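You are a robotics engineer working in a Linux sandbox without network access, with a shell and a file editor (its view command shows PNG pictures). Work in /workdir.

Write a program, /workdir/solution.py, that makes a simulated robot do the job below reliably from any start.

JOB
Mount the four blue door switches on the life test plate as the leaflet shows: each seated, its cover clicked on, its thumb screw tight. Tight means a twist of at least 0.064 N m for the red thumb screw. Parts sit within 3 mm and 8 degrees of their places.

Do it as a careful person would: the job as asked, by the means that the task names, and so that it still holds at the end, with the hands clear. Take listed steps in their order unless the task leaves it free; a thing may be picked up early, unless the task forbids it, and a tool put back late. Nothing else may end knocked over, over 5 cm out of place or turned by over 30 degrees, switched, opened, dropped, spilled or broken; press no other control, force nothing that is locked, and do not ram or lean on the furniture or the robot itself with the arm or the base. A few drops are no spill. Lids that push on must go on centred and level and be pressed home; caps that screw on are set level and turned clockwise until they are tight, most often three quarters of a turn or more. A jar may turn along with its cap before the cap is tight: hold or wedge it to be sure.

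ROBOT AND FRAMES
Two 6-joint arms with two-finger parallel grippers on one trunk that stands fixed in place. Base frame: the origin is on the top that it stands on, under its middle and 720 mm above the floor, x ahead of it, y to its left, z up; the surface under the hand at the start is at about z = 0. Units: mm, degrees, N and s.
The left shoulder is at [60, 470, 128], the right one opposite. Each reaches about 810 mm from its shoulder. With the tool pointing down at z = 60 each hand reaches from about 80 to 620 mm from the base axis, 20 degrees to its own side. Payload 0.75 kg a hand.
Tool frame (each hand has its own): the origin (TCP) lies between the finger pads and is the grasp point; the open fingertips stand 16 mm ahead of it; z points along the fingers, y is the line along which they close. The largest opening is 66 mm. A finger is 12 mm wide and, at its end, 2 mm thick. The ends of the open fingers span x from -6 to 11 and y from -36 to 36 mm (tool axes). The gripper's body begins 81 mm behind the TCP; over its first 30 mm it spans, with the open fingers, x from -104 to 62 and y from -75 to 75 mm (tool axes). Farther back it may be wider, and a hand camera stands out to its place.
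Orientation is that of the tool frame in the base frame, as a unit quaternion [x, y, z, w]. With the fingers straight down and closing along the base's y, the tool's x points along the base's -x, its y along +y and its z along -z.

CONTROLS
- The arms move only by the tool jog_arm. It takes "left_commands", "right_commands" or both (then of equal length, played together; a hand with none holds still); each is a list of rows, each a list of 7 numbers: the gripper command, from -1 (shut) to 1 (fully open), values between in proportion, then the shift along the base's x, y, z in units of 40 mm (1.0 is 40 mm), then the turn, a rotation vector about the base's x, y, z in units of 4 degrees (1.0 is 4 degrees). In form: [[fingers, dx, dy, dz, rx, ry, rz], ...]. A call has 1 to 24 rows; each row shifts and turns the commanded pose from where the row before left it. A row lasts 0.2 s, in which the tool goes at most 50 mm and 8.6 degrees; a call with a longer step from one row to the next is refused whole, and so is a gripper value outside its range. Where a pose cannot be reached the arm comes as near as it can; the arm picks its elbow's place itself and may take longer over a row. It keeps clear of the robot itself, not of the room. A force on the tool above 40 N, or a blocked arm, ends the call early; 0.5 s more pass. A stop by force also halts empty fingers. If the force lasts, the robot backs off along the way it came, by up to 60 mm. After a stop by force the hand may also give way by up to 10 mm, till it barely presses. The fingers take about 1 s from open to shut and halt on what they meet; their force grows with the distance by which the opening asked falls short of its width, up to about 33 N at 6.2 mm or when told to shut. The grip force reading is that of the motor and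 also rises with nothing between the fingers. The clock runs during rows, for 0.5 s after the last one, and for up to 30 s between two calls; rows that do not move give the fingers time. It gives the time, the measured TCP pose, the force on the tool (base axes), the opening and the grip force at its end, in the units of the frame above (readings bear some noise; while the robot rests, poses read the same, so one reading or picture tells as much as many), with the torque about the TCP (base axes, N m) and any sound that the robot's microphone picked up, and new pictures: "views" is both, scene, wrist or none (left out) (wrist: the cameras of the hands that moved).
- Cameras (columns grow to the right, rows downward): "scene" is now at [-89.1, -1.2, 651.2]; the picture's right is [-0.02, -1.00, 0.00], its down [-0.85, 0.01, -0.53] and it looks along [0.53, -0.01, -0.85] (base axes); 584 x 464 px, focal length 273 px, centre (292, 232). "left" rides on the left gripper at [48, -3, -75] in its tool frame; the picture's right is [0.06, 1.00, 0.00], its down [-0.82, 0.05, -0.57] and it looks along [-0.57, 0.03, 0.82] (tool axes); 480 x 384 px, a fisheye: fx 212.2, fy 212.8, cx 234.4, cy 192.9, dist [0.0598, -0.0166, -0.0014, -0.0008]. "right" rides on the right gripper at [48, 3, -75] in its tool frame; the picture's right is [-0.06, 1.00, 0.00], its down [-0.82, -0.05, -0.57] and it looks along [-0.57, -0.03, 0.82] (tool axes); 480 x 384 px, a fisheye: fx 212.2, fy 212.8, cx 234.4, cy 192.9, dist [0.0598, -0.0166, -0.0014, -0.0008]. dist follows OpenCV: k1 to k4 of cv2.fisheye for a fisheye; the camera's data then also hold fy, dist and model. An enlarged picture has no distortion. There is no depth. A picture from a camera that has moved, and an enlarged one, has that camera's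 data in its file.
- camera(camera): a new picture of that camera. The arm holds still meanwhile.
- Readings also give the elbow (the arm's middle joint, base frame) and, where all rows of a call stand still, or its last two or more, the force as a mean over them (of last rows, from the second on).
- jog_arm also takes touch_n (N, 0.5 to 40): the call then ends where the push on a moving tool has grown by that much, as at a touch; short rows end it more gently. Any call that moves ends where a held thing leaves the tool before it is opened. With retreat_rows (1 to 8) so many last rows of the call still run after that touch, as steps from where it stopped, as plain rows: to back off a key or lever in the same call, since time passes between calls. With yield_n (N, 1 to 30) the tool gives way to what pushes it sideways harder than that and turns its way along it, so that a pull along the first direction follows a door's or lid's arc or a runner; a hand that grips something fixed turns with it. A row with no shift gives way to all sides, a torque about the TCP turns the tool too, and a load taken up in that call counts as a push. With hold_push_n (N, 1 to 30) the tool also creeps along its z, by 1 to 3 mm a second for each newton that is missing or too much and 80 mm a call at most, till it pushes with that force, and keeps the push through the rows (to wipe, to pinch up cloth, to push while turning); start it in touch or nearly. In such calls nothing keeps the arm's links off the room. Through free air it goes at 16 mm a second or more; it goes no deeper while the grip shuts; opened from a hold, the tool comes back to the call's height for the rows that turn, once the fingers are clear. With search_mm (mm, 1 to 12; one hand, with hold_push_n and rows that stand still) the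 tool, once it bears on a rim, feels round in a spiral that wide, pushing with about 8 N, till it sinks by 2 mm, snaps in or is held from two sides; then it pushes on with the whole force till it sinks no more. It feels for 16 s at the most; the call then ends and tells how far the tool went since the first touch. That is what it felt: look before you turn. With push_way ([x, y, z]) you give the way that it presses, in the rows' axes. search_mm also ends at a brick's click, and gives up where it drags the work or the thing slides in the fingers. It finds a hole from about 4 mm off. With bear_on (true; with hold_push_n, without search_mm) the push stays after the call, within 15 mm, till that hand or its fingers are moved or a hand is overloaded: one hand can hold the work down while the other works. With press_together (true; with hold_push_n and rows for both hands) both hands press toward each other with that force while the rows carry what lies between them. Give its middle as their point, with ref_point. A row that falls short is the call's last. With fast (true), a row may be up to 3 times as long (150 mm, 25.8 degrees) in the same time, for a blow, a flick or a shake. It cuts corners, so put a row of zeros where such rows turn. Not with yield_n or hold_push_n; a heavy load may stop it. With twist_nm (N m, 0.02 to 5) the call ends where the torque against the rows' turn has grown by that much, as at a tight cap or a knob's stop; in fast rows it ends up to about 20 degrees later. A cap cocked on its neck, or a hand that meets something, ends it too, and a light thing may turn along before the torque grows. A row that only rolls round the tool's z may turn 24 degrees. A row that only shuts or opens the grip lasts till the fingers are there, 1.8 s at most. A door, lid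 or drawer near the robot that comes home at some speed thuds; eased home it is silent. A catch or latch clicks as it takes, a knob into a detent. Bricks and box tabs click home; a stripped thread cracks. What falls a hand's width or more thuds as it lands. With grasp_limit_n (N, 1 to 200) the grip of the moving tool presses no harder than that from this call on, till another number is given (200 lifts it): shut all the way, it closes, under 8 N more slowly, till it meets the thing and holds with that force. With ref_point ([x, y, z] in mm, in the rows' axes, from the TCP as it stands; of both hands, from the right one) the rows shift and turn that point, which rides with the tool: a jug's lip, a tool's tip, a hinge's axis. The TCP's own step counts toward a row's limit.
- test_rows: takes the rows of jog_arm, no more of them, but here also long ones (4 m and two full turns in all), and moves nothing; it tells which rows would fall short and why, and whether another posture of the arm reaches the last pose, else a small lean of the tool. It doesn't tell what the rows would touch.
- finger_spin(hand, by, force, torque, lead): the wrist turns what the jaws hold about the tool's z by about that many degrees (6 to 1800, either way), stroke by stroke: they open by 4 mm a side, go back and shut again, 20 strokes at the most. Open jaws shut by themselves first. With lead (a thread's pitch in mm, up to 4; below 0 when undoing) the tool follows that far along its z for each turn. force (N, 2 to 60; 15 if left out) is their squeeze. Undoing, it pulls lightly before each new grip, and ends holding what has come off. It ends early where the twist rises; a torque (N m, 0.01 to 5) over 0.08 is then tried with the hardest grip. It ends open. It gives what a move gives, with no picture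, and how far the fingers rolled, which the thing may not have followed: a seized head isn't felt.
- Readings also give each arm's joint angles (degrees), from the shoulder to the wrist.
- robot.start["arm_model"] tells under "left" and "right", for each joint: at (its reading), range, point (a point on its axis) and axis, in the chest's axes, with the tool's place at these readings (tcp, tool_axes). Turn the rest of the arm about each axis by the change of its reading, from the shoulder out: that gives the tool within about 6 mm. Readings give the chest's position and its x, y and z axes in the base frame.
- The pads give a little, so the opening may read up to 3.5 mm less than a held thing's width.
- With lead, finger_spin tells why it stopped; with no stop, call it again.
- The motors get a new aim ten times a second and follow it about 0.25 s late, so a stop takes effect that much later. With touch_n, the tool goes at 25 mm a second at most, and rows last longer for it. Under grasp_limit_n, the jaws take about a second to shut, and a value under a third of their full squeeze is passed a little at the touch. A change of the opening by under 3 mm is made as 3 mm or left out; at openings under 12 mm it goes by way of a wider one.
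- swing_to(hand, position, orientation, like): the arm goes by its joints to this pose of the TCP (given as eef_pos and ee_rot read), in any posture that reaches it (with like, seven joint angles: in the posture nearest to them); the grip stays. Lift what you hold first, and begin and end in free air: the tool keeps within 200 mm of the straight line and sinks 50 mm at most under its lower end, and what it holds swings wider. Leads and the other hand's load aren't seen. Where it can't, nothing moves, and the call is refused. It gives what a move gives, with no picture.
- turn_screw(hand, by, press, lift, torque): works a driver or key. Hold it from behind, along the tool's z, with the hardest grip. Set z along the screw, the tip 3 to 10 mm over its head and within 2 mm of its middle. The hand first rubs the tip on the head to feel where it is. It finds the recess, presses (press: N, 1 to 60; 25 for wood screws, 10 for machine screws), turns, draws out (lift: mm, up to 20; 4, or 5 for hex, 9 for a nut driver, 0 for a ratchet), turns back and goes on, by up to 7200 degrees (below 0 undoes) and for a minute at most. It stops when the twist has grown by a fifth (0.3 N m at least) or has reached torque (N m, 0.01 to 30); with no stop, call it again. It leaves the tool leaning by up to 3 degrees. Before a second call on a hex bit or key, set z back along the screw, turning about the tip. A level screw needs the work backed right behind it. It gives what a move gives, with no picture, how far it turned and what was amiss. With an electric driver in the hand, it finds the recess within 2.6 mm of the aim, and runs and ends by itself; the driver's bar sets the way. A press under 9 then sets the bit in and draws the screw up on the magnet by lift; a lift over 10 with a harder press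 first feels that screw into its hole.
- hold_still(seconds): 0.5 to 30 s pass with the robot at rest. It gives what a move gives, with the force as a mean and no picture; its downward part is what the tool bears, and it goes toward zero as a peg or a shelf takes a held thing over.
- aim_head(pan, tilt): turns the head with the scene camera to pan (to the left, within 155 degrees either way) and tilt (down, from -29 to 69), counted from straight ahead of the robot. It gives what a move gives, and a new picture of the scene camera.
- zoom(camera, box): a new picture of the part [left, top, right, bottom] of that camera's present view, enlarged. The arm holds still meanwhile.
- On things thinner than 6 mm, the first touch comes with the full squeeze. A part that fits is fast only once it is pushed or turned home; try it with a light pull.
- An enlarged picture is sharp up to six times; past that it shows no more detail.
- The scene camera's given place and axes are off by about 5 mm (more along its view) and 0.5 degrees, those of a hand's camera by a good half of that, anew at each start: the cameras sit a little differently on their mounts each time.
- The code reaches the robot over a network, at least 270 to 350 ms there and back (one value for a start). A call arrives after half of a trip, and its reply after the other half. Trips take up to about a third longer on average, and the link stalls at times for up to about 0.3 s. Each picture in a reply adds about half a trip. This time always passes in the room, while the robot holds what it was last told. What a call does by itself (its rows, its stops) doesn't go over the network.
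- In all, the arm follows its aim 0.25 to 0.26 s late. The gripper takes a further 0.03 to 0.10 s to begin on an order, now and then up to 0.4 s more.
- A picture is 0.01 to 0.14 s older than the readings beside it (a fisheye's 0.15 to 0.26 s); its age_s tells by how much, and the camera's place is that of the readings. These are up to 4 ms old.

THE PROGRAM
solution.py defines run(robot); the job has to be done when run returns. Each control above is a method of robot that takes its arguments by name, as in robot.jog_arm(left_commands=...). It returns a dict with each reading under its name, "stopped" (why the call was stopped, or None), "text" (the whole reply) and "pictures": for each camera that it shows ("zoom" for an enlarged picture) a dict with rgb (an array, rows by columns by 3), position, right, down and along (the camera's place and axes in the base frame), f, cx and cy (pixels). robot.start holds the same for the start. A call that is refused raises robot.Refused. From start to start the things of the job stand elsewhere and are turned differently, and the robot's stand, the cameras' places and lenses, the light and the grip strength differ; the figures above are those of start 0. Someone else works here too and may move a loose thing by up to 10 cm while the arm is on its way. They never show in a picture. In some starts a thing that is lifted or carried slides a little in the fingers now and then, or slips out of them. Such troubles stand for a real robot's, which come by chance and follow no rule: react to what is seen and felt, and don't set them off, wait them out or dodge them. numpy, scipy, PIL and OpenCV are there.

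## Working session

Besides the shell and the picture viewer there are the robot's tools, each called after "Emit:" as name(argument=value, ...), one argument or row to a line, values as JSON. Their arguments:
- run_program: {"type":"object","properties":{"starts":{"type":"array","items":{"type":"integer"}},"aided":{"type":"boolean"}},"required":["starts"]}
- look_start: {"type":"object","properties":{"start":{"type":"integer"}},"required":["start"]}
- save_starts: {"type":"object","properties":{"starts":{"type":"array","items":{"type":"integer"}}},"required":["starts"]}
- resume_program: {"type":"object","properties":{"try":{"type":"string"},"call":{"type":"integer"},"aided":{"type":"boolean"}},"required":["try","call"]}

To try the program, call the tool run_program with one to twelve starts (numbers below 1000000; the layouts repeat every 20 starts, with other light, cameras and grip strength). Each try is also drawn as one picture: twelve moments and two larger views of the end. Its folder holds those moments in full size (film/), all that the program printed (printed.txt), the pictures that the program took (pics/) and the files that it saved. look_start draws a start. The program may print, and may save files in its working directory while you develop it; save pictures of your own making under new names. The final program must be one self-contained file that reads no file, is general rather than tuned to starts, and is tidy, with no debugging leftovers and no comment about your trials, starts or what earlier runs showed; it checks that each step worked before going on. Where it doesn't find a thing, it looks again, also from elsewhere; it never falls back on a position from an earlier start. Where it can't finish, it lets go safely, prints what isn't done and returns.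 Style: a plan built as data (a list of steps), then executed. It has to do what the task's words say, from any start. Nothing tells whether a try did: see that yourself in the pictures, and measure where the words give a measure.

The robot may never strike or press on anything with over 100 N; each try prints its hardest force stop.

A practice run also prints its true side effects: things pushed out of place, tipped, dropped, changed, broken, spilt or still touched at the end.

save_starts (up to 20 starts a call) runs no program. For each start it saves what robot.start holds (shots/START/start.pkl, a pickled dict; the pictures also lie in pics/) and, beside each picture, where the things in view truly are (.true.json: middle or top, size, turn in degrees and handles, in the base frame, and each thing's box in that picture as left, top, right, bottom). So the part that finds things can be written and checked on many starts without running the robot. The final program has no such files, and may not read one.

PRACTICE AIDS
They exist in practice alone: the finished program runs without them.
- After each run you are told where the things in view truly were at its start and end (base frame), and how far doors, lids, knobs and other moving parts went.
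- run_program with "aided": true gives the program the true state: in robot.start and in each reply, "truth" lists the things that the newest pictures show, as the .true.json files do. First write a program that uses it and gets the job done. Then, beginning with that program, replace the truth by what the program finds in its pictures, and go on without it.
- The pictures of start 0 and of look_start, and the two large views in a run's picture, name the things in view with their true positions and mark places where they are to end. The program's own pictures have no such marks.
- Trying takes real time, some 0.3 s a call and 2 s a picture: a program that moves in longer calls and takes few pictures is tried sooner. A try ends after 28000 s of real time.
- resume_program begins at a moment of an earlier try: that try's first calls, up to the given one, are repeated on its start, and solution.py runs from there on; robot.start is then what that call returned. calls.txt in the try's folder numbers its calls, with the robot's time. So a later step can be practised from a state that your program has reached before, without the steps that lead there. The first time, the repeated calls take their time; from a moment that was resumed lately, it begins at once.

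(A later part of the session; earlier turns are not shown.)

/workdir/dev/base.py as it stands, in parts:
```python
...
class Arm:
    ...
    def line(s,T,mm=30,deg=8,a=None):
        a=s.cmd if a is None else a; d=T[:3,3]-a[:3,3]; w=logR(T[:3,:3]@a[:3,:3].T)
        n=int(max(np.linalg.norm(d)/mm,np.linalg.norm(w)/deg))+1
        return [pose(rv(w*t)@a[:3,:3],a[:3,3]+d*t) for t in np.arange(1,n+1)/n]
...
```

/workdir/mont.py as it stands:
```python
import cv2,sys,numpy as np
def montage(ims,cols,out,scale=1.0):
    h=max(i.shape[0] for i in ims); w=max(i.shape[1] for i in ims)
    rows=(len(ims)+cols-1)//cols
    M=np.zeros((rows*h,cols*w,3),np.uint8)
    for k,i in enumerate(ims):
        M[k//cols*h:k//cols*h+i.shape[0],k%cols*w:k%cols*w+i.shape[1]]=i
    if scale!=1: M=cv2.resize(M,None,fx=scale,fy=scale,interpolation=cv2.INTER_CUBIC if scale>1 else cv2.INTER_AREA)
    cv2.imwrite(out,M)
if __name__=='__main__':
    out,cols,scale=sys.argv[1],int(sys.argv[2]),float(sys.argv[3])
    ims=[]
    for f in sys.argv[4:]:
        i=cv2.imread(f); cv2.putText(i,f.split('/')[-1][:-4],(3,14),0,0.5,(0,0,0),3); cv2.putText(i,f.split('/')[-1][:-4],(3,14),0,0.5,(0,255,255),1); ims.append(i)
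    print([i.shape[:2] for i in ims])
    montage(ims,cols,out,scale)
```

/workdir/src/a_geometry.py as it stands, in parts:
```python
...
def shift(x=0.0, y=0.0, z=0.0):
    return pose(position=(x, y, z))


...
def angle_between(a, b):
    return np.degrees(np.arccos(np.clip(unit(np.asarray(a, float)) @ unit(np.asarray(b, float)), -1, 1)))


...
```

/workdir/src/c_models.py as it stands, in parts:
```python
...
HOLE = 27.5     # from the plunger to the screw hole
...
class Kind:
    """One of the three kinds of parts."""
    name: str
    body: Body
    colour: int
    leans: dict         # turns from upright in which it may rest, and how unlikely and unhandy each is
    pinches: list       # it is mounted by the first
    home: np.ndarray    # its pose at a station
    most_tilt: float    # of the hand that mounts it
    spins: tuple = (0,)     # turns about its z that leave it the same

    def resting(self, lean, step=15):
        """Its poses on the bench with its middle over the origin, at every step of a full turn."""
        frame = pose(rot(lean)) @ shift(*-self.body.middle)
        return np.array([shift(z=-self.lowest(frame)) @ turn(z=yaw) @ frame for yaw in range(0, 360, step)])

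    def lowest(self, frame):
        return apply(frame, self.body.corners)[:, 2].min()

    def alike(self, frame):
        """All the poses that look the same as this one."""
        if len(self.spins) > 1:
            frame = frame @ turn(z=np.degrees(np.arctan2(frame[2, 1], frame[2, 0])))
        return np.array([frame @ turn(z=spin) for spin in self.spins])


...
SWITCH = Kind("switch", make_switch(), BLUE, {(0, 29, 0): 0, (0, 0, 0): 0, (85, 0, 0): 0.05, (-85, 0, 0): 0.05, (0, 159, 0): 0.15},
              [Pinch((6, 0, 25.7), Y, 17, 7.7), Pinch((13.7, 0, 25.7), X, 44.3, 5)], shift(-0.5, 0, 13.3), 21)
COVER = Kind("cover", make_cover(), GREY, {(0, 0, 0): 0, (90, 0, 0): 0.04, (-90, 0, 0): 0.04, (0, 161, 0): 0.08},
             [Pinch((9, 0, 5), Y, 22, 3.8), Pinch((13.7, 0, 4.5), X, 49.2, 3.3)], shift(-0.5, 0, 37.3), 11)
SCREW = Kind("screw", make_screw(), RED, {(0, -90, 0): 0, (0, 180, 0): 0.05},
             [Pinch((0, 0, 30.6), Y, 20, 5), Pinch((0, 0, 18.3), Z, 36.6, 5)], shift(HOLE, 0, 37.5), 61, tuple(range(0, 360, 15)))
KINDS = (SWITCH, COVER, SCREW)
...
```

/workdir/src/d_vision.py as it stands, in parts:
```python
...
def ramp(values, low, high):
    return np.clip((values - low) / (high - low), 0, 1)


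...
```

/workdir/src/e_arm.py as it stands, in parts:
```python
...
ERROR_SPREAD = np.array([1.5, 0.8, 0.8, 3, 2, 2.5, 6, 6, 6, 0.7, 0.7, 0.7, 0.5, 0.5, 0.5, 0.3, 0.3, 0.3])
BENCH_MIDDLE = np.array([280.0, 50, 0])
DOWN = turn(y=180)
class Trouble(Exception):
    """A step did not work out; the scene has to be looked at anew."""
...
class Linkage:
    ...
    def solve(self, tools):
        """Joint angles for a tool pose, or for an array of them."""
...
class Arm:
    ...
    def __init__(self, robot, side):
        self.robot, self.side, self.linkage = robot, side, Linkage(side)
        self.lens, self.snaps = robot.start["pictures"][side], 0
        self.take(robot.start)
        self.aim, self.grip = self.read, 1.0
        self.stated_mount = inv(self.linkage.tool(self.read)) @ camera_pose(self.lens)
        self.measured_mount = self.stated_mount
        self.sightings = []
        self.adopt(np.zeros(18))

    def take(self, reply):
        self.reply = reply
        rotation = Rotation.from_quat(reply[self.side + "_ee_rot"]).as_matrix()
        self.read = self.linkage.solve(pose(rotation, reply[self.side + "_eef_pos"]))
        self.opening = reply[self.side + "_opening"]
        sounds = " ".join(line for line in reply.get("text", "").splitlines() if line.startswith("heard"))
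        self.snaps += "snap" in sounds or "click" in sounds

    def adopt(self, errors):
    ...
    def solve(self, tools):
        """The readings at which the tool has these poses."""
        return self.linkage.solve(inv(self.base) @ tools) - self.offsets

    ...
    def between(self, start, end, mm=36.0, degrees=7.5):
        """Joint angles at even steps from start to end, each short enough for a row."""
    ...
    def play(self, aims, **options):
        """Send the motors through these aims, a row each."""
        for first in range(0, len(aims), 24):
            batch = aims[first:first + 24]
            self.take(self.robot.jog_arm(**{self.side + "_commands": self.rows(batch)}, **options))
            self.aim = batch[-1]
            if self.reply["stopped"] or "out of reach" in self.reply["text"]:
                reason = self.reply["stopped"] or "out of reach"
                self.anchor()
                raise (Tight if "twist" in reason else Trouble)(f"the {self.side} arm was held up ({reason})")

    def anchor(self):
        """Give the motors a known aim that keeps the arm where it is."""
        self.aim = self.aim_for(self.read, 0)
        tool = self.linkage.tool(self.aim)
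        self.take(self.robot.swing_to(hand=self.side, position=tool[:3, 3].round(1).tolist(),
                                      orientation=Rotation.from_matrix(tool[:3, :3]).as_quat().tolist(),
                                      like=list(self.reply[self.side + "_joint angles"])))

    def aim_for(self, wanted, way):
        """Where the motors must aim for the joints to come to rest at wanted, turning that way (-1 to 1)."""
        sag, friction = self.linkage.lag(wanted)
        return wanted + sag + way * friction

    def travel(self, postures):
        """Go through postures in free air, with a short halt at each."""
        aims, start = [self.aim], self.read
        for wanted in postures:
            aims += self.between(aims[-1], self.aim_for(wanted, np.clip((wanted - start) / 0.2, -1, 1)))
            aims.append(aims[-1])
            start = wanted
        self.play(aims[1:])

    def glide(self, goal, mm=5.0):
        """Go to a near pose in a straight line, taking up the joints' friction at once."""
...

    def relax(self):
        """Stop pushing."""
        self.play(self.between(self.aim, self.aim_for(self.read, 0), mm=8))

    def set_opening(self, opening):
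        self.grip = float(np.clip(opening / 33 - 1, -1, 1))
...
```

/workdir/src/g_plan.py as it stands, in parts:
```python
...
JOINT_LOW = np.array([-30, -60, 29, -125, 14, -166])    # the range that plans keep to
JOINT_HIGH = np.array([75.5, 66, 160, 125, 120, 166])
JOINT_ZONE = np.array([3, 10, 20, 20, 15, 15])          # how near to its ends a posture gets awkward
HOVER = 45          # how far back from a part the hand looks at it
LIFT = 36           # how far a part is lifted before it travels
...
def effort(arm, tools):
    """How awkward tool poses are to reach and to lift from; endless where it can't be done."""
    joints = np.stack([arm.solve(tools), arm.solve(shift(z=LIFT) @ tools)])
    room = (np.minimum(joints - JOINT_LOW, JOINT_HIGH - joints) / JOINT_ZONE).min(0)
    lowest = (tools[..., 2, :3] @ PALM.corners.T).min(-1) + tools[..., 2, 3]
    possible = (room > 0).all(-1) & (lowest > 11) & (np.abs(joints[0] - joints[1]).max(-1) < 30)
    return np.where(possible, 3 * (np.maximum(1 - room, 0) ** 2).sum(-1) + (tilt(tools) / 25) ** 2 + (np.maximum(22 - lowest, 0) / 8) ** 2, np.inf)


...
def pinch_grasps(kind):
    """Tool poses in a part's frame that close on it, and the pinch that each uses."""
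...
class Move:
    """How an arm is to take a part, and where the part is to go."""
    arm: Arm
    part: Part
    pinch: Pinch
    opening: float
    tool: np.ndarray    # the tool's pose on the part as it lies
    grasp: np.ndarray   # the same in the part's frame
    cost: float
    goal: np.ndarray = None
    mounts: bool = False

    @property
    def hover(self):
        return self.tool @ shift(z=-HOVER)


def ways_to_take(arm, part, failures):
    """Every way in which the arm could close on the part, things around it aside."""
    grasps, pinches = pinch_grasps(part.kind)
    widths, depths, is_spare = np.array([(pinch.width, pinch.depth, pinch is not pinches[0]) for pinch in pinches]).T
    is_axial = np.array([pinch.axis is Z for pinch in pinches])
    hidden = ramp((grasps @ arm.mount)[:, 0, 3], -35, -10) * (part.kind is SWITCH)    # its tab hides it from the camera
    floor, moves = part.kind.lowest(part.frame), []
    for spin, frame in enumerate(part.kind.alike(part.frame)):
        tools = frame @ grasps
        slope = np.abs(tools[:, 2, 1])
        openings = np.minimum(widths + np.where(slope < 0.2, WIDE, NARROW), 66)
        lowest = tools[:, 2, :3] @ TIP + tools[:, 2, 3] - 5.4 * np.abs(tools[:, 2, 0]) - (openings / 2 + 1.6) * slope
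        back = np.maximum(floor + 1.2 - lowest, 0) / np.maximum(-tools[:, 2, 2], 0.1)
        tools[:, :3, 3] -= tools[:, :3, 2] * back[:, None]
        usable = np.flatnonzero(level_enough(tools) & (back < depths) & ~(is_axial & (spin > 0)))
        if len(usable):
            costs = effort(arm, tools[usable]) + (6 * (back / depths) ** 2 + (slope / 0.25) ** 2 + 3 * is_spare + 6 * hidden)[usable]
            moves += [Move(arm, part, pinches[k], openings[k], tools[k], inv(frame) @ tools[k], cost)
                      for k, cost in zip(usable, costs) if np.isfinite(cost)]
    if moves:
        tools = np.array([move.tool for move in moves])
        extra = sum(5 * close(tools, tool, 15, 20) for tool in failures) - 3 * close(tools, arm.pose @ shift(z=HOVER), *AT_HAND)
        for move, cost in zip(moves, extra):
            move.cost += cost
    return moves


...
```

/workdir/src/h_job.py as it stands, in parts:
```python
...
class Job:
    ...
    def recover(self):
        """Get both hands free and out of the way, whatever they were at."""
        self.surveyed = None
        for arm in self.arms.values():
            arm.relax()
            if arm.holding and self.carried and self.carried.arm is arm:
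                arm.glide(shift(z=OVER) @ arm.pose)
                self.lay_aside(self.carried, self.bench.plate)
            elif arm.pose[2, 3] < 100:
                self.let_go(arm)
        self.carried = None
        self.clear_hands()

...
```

```bash
cd /workdir; for s in 0 7 13 16; do ls -l --time-style=full-iso runs/030_start$s/ck00.pkl runs/030_start$s/ck04.pkl runs/030_start$s/ck08.pkl runs/030_start$s/ck12.pkl runs/030_start$s/dev.txt | awk '{printf "%s %s  ", substr($7,1,8), $9}' | sed 's#runs/030_start##g'; echo; done; awk '/===== 12/{p=1} p' runs/030_start0/dev.txt | cut -c1-170 | sed 's/  */ /g' | grep -v "glide" | head -70
```

```text
12:18:08 0/ck00.pkl  12:20:44 0/ck04.pkl  12:25:09 0/ck08.pkl  12:31:13 0/ck12.pkl  12:40:26 0/dev.txt  
12:18:08 7/ck00.pkl  12:20:46 7/ck04.pkl  12:25:01 7/ck08.pkl  12:31:35 7/ck12.pkl  12:38:01 7/dev.txt  
12:18:09 13/ck00.pkl  12:20:52 13/ck04.pkl  12:26:17 13/ck08.pkl  12:34:41 13/ck12.pkl  12:39:00 13/dev.txt  
12:18:08 16/ck00.pkl  12:20:46 16/ck04.pkl  12:27:08 16/ck08.pkl  12:35:32 16/ck12.pkl  12:39:27 16/dev.txt  
 278 561.5 ===== 12 put in the screw at RR cpu 69
 280 570.2 travel left 2 to [252.6 469.2 218.3] err [-1.2 -0.2 -0.1] 8.7s
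 287 570.2 survey 2.8s missing [0, 0, 0] sc(473,-60,7|90) sc(321,-226,7|91) sc(214,9,8|90) sc(145,75,8|90) fixtures 9
 287 570.2 choose 4 r sc(321,-226) p0 o37 t46 q[ 72 20 122 -57 63 134]->M(332,-27) t45 c7.8 0.9s
 288 584.6 travel right 3 to [ 279.3 -204.6 49.4] err [ 2.0 -2.5 1.9] 14.4s
 289 584.6 inspect sc(320,-226,9|90) q 0.61 0.62 0.58 moved [-1.8 0.4 1.9] [ 0.8 0.9 -0.6] low -0.9
 289 584.6 choose 1 r sc(320,-226) p0 o37 t45 q[ 71 19 122 -55 63 133]->M(332,-27) t45 c4.6 0.3s
 297 597.4 opening 0 -> 18.3 moved [-0.1 0.4 -0.7] F [0.0 0.4 1.0] grip 33.7
 299 599.5 in hand open 18.3 q 0.28 0.27 0.29 0.25 0.22 0.22 change [0.0 0.0 0.0] [-0.0 -0.0 -0.0] centre [ 2.5 -0.0 11.0]
 299 599.5 TROUBLE put in the screw at RR : the screw does not show in the fingers
 299 599.5 recover
 303 607.5 travel right 1 to [ 302.0 -185.5 49.6] err [ 1.1 -1.3 2.1] 2.3s
 307 613.9 opening 30.3 -> 30.4 moved [ 0.0 -0.2 0.1] F [ 0.7 2.8 -1.2] grip 0.0
 310 624.7 travel right 2 to [ 259.7 -465.8 220.5] err [ 0.2 -0.4 0.3] 8.5s
 317 624.7 survey 2.4s missing [0, 0, 0] sc(473,-60,6|90) sc(309,-201,9|91) sc(214,9,8|90) sc(145,75,7|90) fixtures 9
 317 624.7 choose 4 r sc(309,-201) p0 o37 t46 q[ 70 33 97 -38 85 141]->M(332,-27) t44 c7.8 1.1s
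 318 637.5 travel right 1 to [ 282.0 -158.2 51.4] err [-1.1 -1.3 2.4] 12.8s
 319 637.5 inspect sc(307,-201,9|90) q 0.63 0.63 0.62 moved [-1.1 -0.7 -0.0] [ 1.2 1.4 -0.7] low -0.8
 319 637.5 choose 1 r sc(307,-201) p0 o37 t45 q[ 69 32 98 -37 84 141]->M(332,-27) t45 c4.6 0.7s
 327 651.0 opening 0 -> 18.0 moved [ 0.6 -0.5 -0.7] F [-0.8 -3.0 -0.4] grip 33.3
 329 653.1 in hand open 18.0 q 0.26 0.21 0.24 0.21 0.23 0.16 change [0.0 0.0 0.0] [ 0.0 -0.0 0.0] centre [ 2.5 -0.0 11.0]
 329 653.1 TROUBLE put in the screw at RR : the screw does not show in the fingers
 329 653.1 recover
 334 670.2 travel right 3 to [ 331.0 -202.9 49.3] err [ 2.7 -2.9 1.8] 11.2s
 338 676.3 opening 30.0 -> 29.8 moved [ 1.2 -1.6 -0.7] F [ 2.2 0.9 -1.2] grip 0.1
 341 686.4 travel right 2 to [ 258.8 -466.7 220.6] err [-0.7 -1.3 0.4] 7.8s
 348 686.4 survey 2.7s missing [0, 0, 0] sc(474,-60,6|90) sc(214,9,8|90) sc(316,-202,9|88) sc(145,76,6|89) fixtures 9
 348 686.4 choose 4 r sc(316,-202) p0 o37 t48 q[ 34 42 80 21 101 -155]->M(332,-27) t40 c7.6 1.1s
 350 702.9 travel right 1 to [ 369.4 -204.6 51.0] err [-0.2 -2.8 2.8] 16.5s
 351 702.9 inspect sc(314,-201,8|90) q 0.59 0.58 0.58 0.61 0.54 moved [-2.8 0.7 -0.5] [ 4.5 1.8 -1.2] low -1.4
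 351 702.9 choose 1 r sc(314,-201) p0 o37 t45 q[ 34 39 83 20 97 -154]->M(332,-27) t44 c4.8 0.4s
 359 716.7 opening 0 -> 18.0 moved [ 0.4 0.2 -0.2] F [-0.8 -0.8 1.0] grip 33.1
 361 718.9 in hand open 18.0 q 0.16 0.21 0.18 0.20 0.14 0.20 change [0.0 0.0 0.0] [ 0.0 -0.0 -0.0] centre [ 2.5 0.0 11.0]
 361 718.9 TROUBLE put in the screw at RR : the screw does not show in the fingers
 361 718.9 recover
 366 736.0 travel right 3 to [ 302.3 -186.3 49.2] err [ 1.3 -2.2 1.7] 11.6s
 370 742.0 opening 30.0 -> 29.8 moved [ 0.0 -0.1 0.1] F [ 1.1 2.7 -1.1] grip 0.1
 373 752.7 travel right 2 to [ 258.4 -468.2 219.7] err [-1.1 -2.8 -0.5] 8.4s
 380 752.7 survey 2.0s missing [0, 0, 0] sc(474,-60,5|90) sc(214,9,7|90) sc(311,-201,9|91) sc(145,76,6|89) fixtures 9
 380 752.7 choose 4 r sc(311,-201) p0 o37 t36 q[ 67 29 100 -33 77 -42]->M(332,-27) t55 c8.9 1.2s
 381 765.1 travel right 1 to [ 286.3 -160.7 53.7] err [-1.8 -0.6 1.5] 12.4s
 382 765.1 inspect sc(310,-201,9|89) q 0.66 0.66 0.66 moved [-1.4 0.4 0.6] [ 1.2 1.2 -0.3] low -0.3
 382 765.1 choose 1 r sc(310,-201) p0 o37 t39 q[ 68 30 99 -35 80 -41]->M(332,-27) t50 c5.1 0.5s
 390 778.3 opening 0 -> 18.0 moved [0.0 0.0 0.0] F [-0.9 -1.0 0.0] grip 33.2
 392 780.5 in hand open 18.0 q 0.28 0.51 0.63 change [-2.9 0.3 0.9] [-0.3 -0.5 0.2] centre [-0.4 0.3 11.9]
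 394 788.6 travel right 3 to [325.8 -35.1 102.9] err [ 1.1 -3.1 -0.6] 8.1s
 395 788.6 sight q0.63 [ 0.1 -0.6 0.1 0.1 -0.0 -0.3] q [ 72 15 109 -69 34 89]
 395 788.6 in hand open 18.0 q 0.64 0.55 change [-0.1 0.1 0.2] [ 0.2 0.2 -0.3] centre [-0.5 0.4 12.1]
 404 803.3 lowered to [0.1 3.1 1.6 0.9 0.0 0.1]
 405 804.6 opening 30.0 -> 29.8 moved [ 1.0 -1.4 0.4] F [ 0.3 2.8 -1.0] grip 0.0
 407 806.9 sight q0.58 [ 0.1 -0.7 -0.1 0.0 0.0 -0.3] q [ 75 11 115 -73 37 95]
 407 806.9 check q0.80 [ 0.5 0.4 -0.2] 0.1
 407 806.9 ===== 13 tighten the screw at RR cpu 101
 409 818.6 travel right 3 to [333.2 -30.3 106.1] err [ 1.5 -2.6 0.6] 11.7s
 410 818.6 sight q0.61 [-0.9 -0.2 -1.7 -0.2 0.0 0.1] q [ 60 34 63 -3 83 -160]
 410 818.6 check q0.59 [ 0.4 -0.2 0.1] 1.2
 419 832.4 opening 0 -> 18.0 moved [-1.8 0.6 -0.1] F [-0.2 1.7 -1.0] grip 33.2
 420 837.1 roll -160 -> 159 moved [ 2.1 -0.4 -0.1] M 0.07 F [0.6 3.3 0.3] open 18.0
 421 838.4 opening 30 -> 29.8 moved [-0.2 -0.4 0.5] F [3.0 3.4 0.0] grip 0.0
 422 842.3 roll 159 -> -160 moved [ 0.3 -2.0 0.0] M 0.0 F [ 0.5 0.3 -0.7] open 29.8
 430 852.9 opening 0 -> 18.0 moved [-1.6 1.1 0.2] F [2.3 4.1 0.7] grip 33.1
 431 857.9 roll -161 -> 158 moved [2.4 0.4 0.4] M 0.07 F [1.4 3.3 0.6] open 18.0
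 432 859.2 opening 30 -> 29.8 moved [-0.5 -0.8 0.3] F [ 1.4 2.6 -0.4] grip 0.0
 433 863.3 roll 159 -> -160 moved [ 0.4 -1.7 -0.6] M 0.0 F [ 0.3 1.3 -1.2] open 29.8
 441 873.7 opening 0 -> 18.0 moved [-0.2 0.3 -0.8] F [2.0 5.1 0.7] grip 33.2
 442 878.4 roll -161 -> 159 moved [ 0.9 0.1 -0.2] M 0.02 F [ 4.2 6.6 -0.5] open 18.0
 443 879.7 opening 30 -> 30.1 moved [-0.8 -1.2 0.1] F [ 0.4 3.1 -1.1] grip 0.1
 444 883.5 roll 159 -> -160 moved [ 1.4 -3.2 -2.2] M 0.01 F [-0.1 -0.3 -0.5] open 30.1
 452 894.5 opening 0 -> 18.3 moved [-0.3 0.5 0.0] F [0.8 4.6 0.2] grip 33.1
 454 906.3 roll -160 -> 159 moved [ 0.4 0.0 -0.2] M 0.05 F [2.3 4.9 0.6] open 18.0
```

```bash
cd /workdir; ls runs/030_start16/ | grep -E "check|survey" | tr '\n' ' '; python3 mont.py pics/m1.png 3 0.9 runs/030_start16/o0373_check.jpg runs/030_start7/$(ls runs/030_start7 | grep check | sed -n 6p) runs/030_start13/$(ls runs/030_start13 | grep check | sed -n 7p) runs/030_start0/o0410_check.jpg runs/030_start0/o0299_hand.jpg runs/030_start16/o0150_hand.jpg; sed -n 140,160p runs/030_start16/dev.txt | cut -c1-200 | sed 's/  */ /g'
```

```text
o0019_survey.jpg o0070_check.jpg o0092_check.jpg o0115_check.jpg o0169_survey.jpg o0209_check.jpg o0217_survey.jpg o0261_check.jpg o0292_check.jpg o0331_check.jpg o0373_check.jpg o0382_survey.jpg o0412_survey.jpg o0438_survey.jpg o0464_survey.jpg [(480, 480), (480, 480), (480, 480), (480, 480), (480, 480), (480, 480)]
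 137 272.2 glide z81.8 err [-0.3 1.3 0.9] F [-0.5 -0.2 -1.5] open 16.5
 138 272.2 sight q0.73 [ 0.0 0.2 -0.2 0.1 0.1 -0.0] q [ 69 1 121 -26 53 82]
 138 272.2 in hand open 16.5 q 0.41 0.44 0.46 0.43 0.23 0.28 change [-0.1 0.1 0.1] [ 0.3 0.3 -0.1] centre [1.7 0.0 8.1]
 139 275.4 glide z65.0 err [0.0 0.9 0.5] F [-0.1 -1.4 1.0] open 16.5
 140 276.7 glide z65.0 err [ 0.1 1.4 -0.1] F [-0.9 2.2 0.1] open 16.5
 141 278.0 glide z65.0 err [0.2 1.1 0.0] F [ 0.2 2.5 -0.2] open 16.5
 142 279.3 glide z65.0 err [0.2 0.9 0.1] F [0.1 2.3 0.2] open 16.5
 143 280.6 glide z65.0 err [0.2 0.9 0.1] F [-0.1 1.6 -0.7] open 16.5
 144 281.9 glide z65.0 err [0.2 0.9 0.2] F [-1.5 1.3 -0.8] open 16.5
 145 283.5 glide z57.0 err [1.3 0.4 4.1] F [-2.7 2.2 11.7] open 16.5
 146 285.4 glide z51.0 err [ 1.2 -4.3 2.6] F [ 1.5 -1.7 2.5] open 16.2
 147 287.3 glide z45.0 err [ 2.2 -3.5 6.1] F [-0.4 0.0 8.6] open 16.2
 148 288.5 lowered to [ 1.0 -3.6 3.7 -0.9 -0.9 0.3]
 149 290.8 glide z78.7 err [ 0.6 -0.0 -1.0] F [ 0.2 -0.4 -1.8] open 16.2
 150 290.8 sight q0.69 [-0.0 -0.1 0.4 0.1 0.1 0.0] q [ 69 2 121 -27 52 84]
 150 290.8 in hand open 16.2 q 0.28 0.38 0.38 0.38 0.20 0.28 change [0.0 0.0 0.0] [ 0.0 -0.0 -0.0] centre [1.7 0.0 8.1]
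 150 290.8 TROUBLE seat the switch at FL : the switch does not show in the fingers
 150 290.8 recover
 152 295.5 glide z106.9 err [-0.2 1.8 -0.8] F [ 0.0 -0.1 -1.6] open 16.2
 154 304.2 travel left 3 to [143.6 225.9 62.3] err [-0.5 0.7 0.3] 8.7s
 155 306.3 glide z41.9 err [-1.9 2.2 1.0] F [0.0 0.1 1.1] open 16.2
```

View /workdir/pics/m1.png

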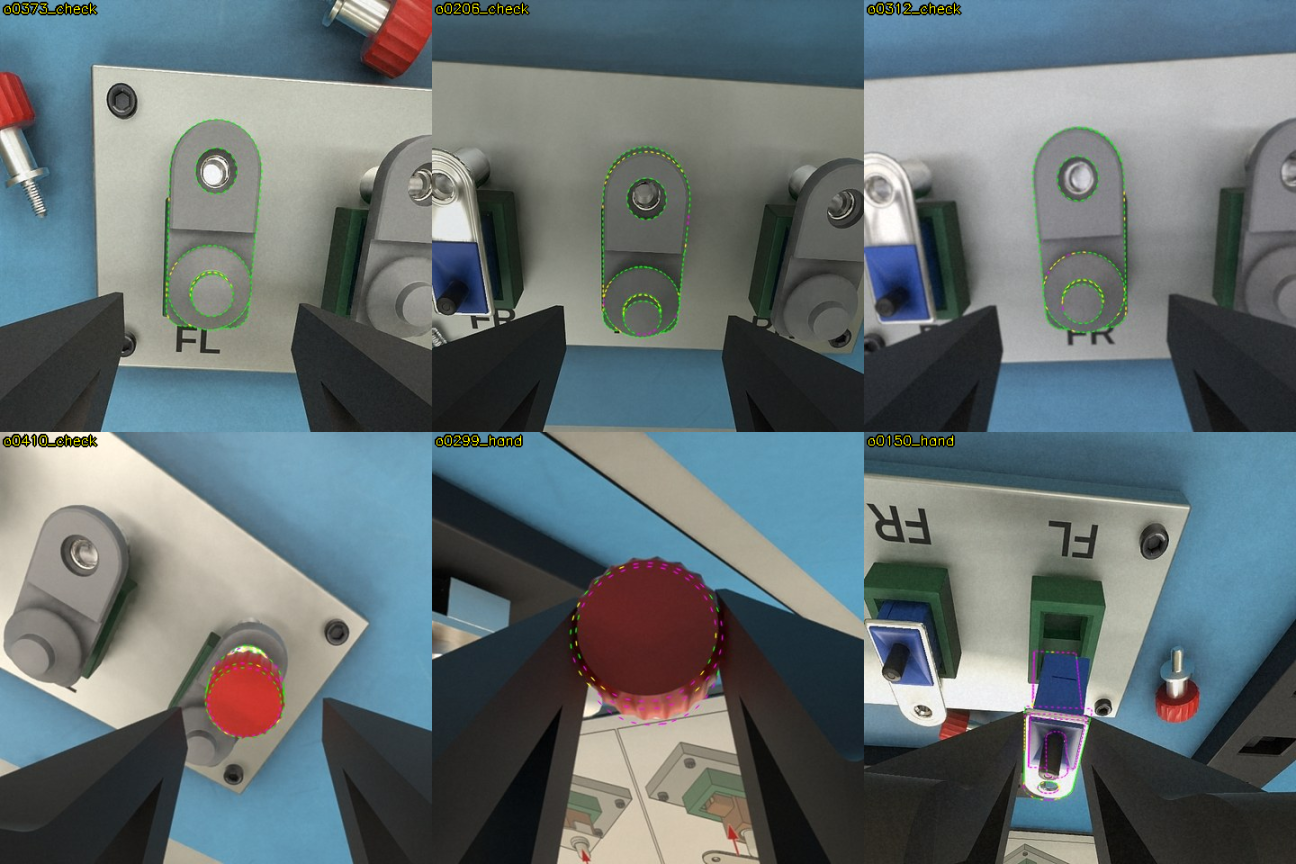

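View /workdir/runs/030_start16/o0382_survey.jpg

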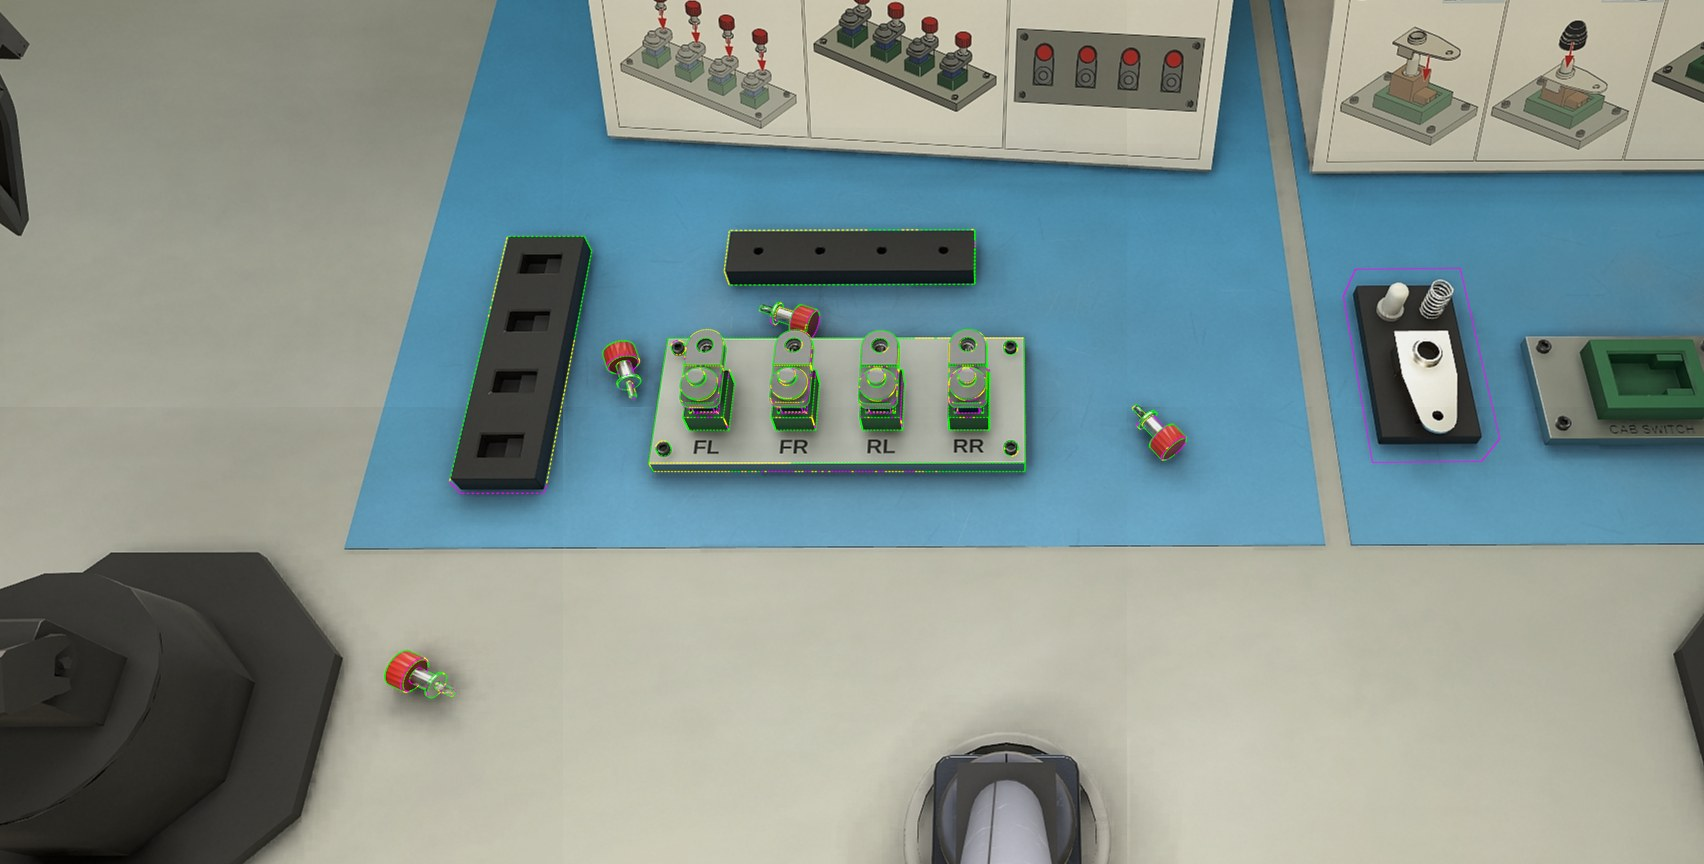

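```bash
cd /workdir; python3 - <<'EOF'
import re
def sub(path,pairs):
    s=open(path).read()
    for a,b in pairs:
        assert s.count(a)==1,(path,a,s.count(a))
        s=s.replace(a,b)
    open(path,'w').write(s)
sub('src/c_models.py',[
("    most_tilt: float    # of the hand that mounts it\n","    most_tilt: float    # of the hand that mounts it\n    blind: tuple = (0, 0, 0)    # the side from which a camera sees too little of it\n"),
("    spins: tuple = (0,)     # turns","    spins: tuple = (0,)         # turns"),
("shift(-0.5, 0, 13.3), 21)","shift(0.2, 0, 13.1), 21, (0.47, 0, 0.88))"),
("shift(-0.5, 0, 37.3), 11)","shift(0.2, 0, 37.8), 11)"),
("shift(HOLE, 0, 37.5), 61, tuple(range(0, 360, 15)))","shift(HOLE + 0.3, 0, 37.5), 61,\n             (0, 0, 1), tuple(range(0, 360, 15)))"),
])
sub('src/e_arm.py',[
("BENCH_MIDDLE =","STOPS = np.array([76.7, *[np.inf] * 5])     # farther in, the arm would meet the trunk\nBENCH_MIDDLE ="),
("""        self.lens, self.snaps = robot.start["pictures"][side], 0
        self.take(robot.start)
        self.aim, self.grip = self.read, 1.0
""","""        self.lens, self.snaps, self.grip, self.holding = robot.start["pictures"][side], 0, 1.0, False
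        self.take(robot.start)
        self.aim = self.read
"""),
("""        sounds = " ".join(line for line in reply.get("text", "").splitlines() if line.startswith("heard"))
        self.snaps += "snap" in sounds or "click" in sounds
""","""        self.snaps += any(line.startswith("heard") and "snap" in line for line in reply.get("text", "").splitlines())
        held, self.holding = self.holding, self.grip < -0.9 and self.opening > 5
        if held and self.grip < -0.9 and not self.holding:
            raise Trouble(f"the part slipped out of the {self.side} hand")
"""),
('''(Tight if "twist" in reason''','''(Tight if "torque" in reason'''),
('''    def anchor(self):
        """Give the motors a known aim that keeps the arm where it is."""
        self.aim = self.aim_for(self.read, 0)
''','''    def anchor(self, aim=None):
        """Give the motors their aim outright, as rows add up small errors; without one they stop pushing."""
        self.aim = self.aim_for(self.read, 0) if aim is None else aim
'''),
("        return wanted + sag + way * friction\n","        return np.minimum(wanted + sag + way * friction, STOPS)\n"),
("""        self.play(aims[1:])

    def glide""","""        self.play(aims[1:-1])
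        self.anchor(self.aim)

    def glide"""),
('''    def relax(self):
        """Stop pushing."""
        self.play(self.between(self.aim, self.aim_for(self.read, 0), mm=8))

''',''),
('''    @property
    def holding(self):
        return self.grip < -0.9 and self.opening > 5

''',''),
])
sub('src/g_plan.py',[
('''    """How awkward tool poses are to reach and to lift from; endless where it can't be done."""
    joints = np.stack([arm.solve(tools), arm.solve(shift(z=LIFT) @ tools)])
    room = (np.minimum(joints - JOINT_LOW, JOINT_HIGH - joints) / JOINT_ZONE).min(0)
''','''    """How awkward tool poses are to reach, to lift from and to draw back from; endless where it can't be done."""
    joints = arm.solve(np.stack([tools, shift(z=LIFT) @ tools, tools @ shift(z=-0.75 * HOVER)]))
    room = (np.minimum(joints - JOINT_LOW, JOINT_HIGH - joints) / JOINT_ZONE).min(0)
'''),
("(np.abs(joints[0] - joints[1]).max(-1) < 30)","(np.ptp(joints, axis=0).max(-1) < 30)"),
("""    hidden = ramp((grasps @ arm.mount)[:, 0, 3], -35, -10) * (part.kind is SWITCH)    # its tab hides it from the camera
""","""    hidden = ramp(angle_between((grasps @ arm.mount)[:, :3, 3] - pinches[0].centre, part.kind.blind), 50, 35) * ~(is_spare > 0)
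"""),
("3 * is_spare + 6 * hidden)","3 * is_spare + 14 * hidden)"),
])
EOF
sed -i 's/\.relax()/.anchor()/' src/h_job.py
cat > dev/dbg2.py <<'EOF'
import sys; sys.path.insert(0,'/workdir/dev')
from hooks import *
for k in KINDS:
    g,p=pinch_grasps(k); cam=(g@shift(48,0,-75))[:,:3,3]-p[0].centre
    h=ramp(angle_between(cam,k.blind),50,35)
    print(k.name,[(pit,side,round(float(h[pit//5*2+side]),1)) for pit in list(range(0,360,10)) for side in (0,1) if h[pit//5*2+side]>0])
EOF
python3 dev/dbg2.py; cat dev/sim_plan.py | head -40
```

```text
switch [(0, 1, 1.0), (10, 0, 0.2), (10, 1, 1.0), (20, 0, 0.9), (20, 1, 1.0), (30, 0, 1.0), (30, 1, 1.0), (40, 0, 1.0), (40, 1, 0.6), (50, 0, 1.0), (60, 0, 1.0), (70, 0, 1.0), (80, 0, 1.0), (90, 0, 1.0), (100, 0, 0.5), (310, 1, 0.0), (320, 1, 0.7), (330, 1, 1.0), (340, 1, 1.0), (350, 1, 1.0)]
cover []
screw [(0, 0, 1.0), (0, 1, 1.0), (10, 0, 1.0), (10, 1, 0.8), (20, 0, 1.0), (20, 1, 0.1), (30, 0, 1.0), (40, 0, 1.0), (50, 0, 1.0), (60, 0, 1.0), (70, 0, 0.5), (290, 1, 0.5), (300, 1, 1.0), (310, 1, 1.0), (320, 1, 1.0), (330, 1, 1.0), (340, 0, 0.1), (340, 1, 1.0), (350, 0, 0.8), (350, 1, 1.0)]
"""offline: survey + plan the whole job with perfect execution"""
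from data import *
TRUE={0:(301,50),1:(301,50),2:(301,50),15:(301,50),4:(201,50),5:(201,50),7:(301,150),13:(251,50),16:(251,100)}
class R: start=pickle.load(open('/workdir/shots/0/start.pkl','rb'))
def make(s):
    b=Bench(R); B,W=bench(s),whole(s); b.pictures=lambda:(W,B)
    f=find_plate(B); F=shift(*TRUE[s]); B.frame=W.frame=F@inv(shift(*f.frame[:3,3])@turn(z=rotvec(f.frame)[2]))@B.frame; b.plate=F
    t=time.time(); b.survey(); t1=time.time(); b.survey(); print('start',s,'survey %.1f %.1f'%(t1-t,time.time()-t1),[b.missing(k) for k in KINDS])
    return b
def desc(m):
    q=m.arm.solve(m.tool); q2=m.arm.solve(m.goal@m.grasp)
    return '%s %s(%d,%d) p%d o%d t%d->%s(%d,%d) t%d c%.1f'%(m.arm.side[0],m.part.kind.name[:2],*m.part.middle[:2],m.part.kind.pinches.index(m.pinch) if m.pinch is m.part.kind.pinches[0] else 1,m.opening,tilt(m.tool),'M' if m.mounts else 'S',*apply(m.goal,m.part.kind.body.middle)[:2],tilt(m.goal@m.grasp),m.cost)
def simulate(b,arms,quiet=False):
    n=0
    for kind in KINDS:
        for stn in STATIONS:
            home=b.home(kind,stn); log=[]; t=time.time()
            for hop in range(5):
                parts=[p for p in b.loose if p.kind is kind]
                ms=[m for p in parts for a in arms if (m:=plan_mounting(a,p,home,b.things(p),[]))]
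                if not ms:
                    for p in parts:
                        mv=[m for a in arms for m in ways_to_take(a,p,[])]
                        m=mv and plan_setting_down(arms,mv,home,b.things(p))
                        if m: ms=[m]; break
                if not ms: print('  STUCK',kind.name,[tw(p.frame).round() for p in parts]); return
                m=min(ms,key=lambda m:m.cost); log.append(desc(m)); m.part.frame=m.goal; n+=1
                if m.mounts: b.loose.remove(m.part); b.mounted[kind,stn]=m.part; break
            else: print('  LOOP')
            if not quiet or len(log)>1 or m.cost>12: print('  ',stn,' | '.join(log),'%.1fs'%(time.time()-t))
    print('  moves',n)
if __name__=='__main__':
    arms=[Arm(R,'left'),Arm(R,'right')]
    for s in [int(a) for a in sys.argv[1:]]: simulate(make(s),arms,True)
```

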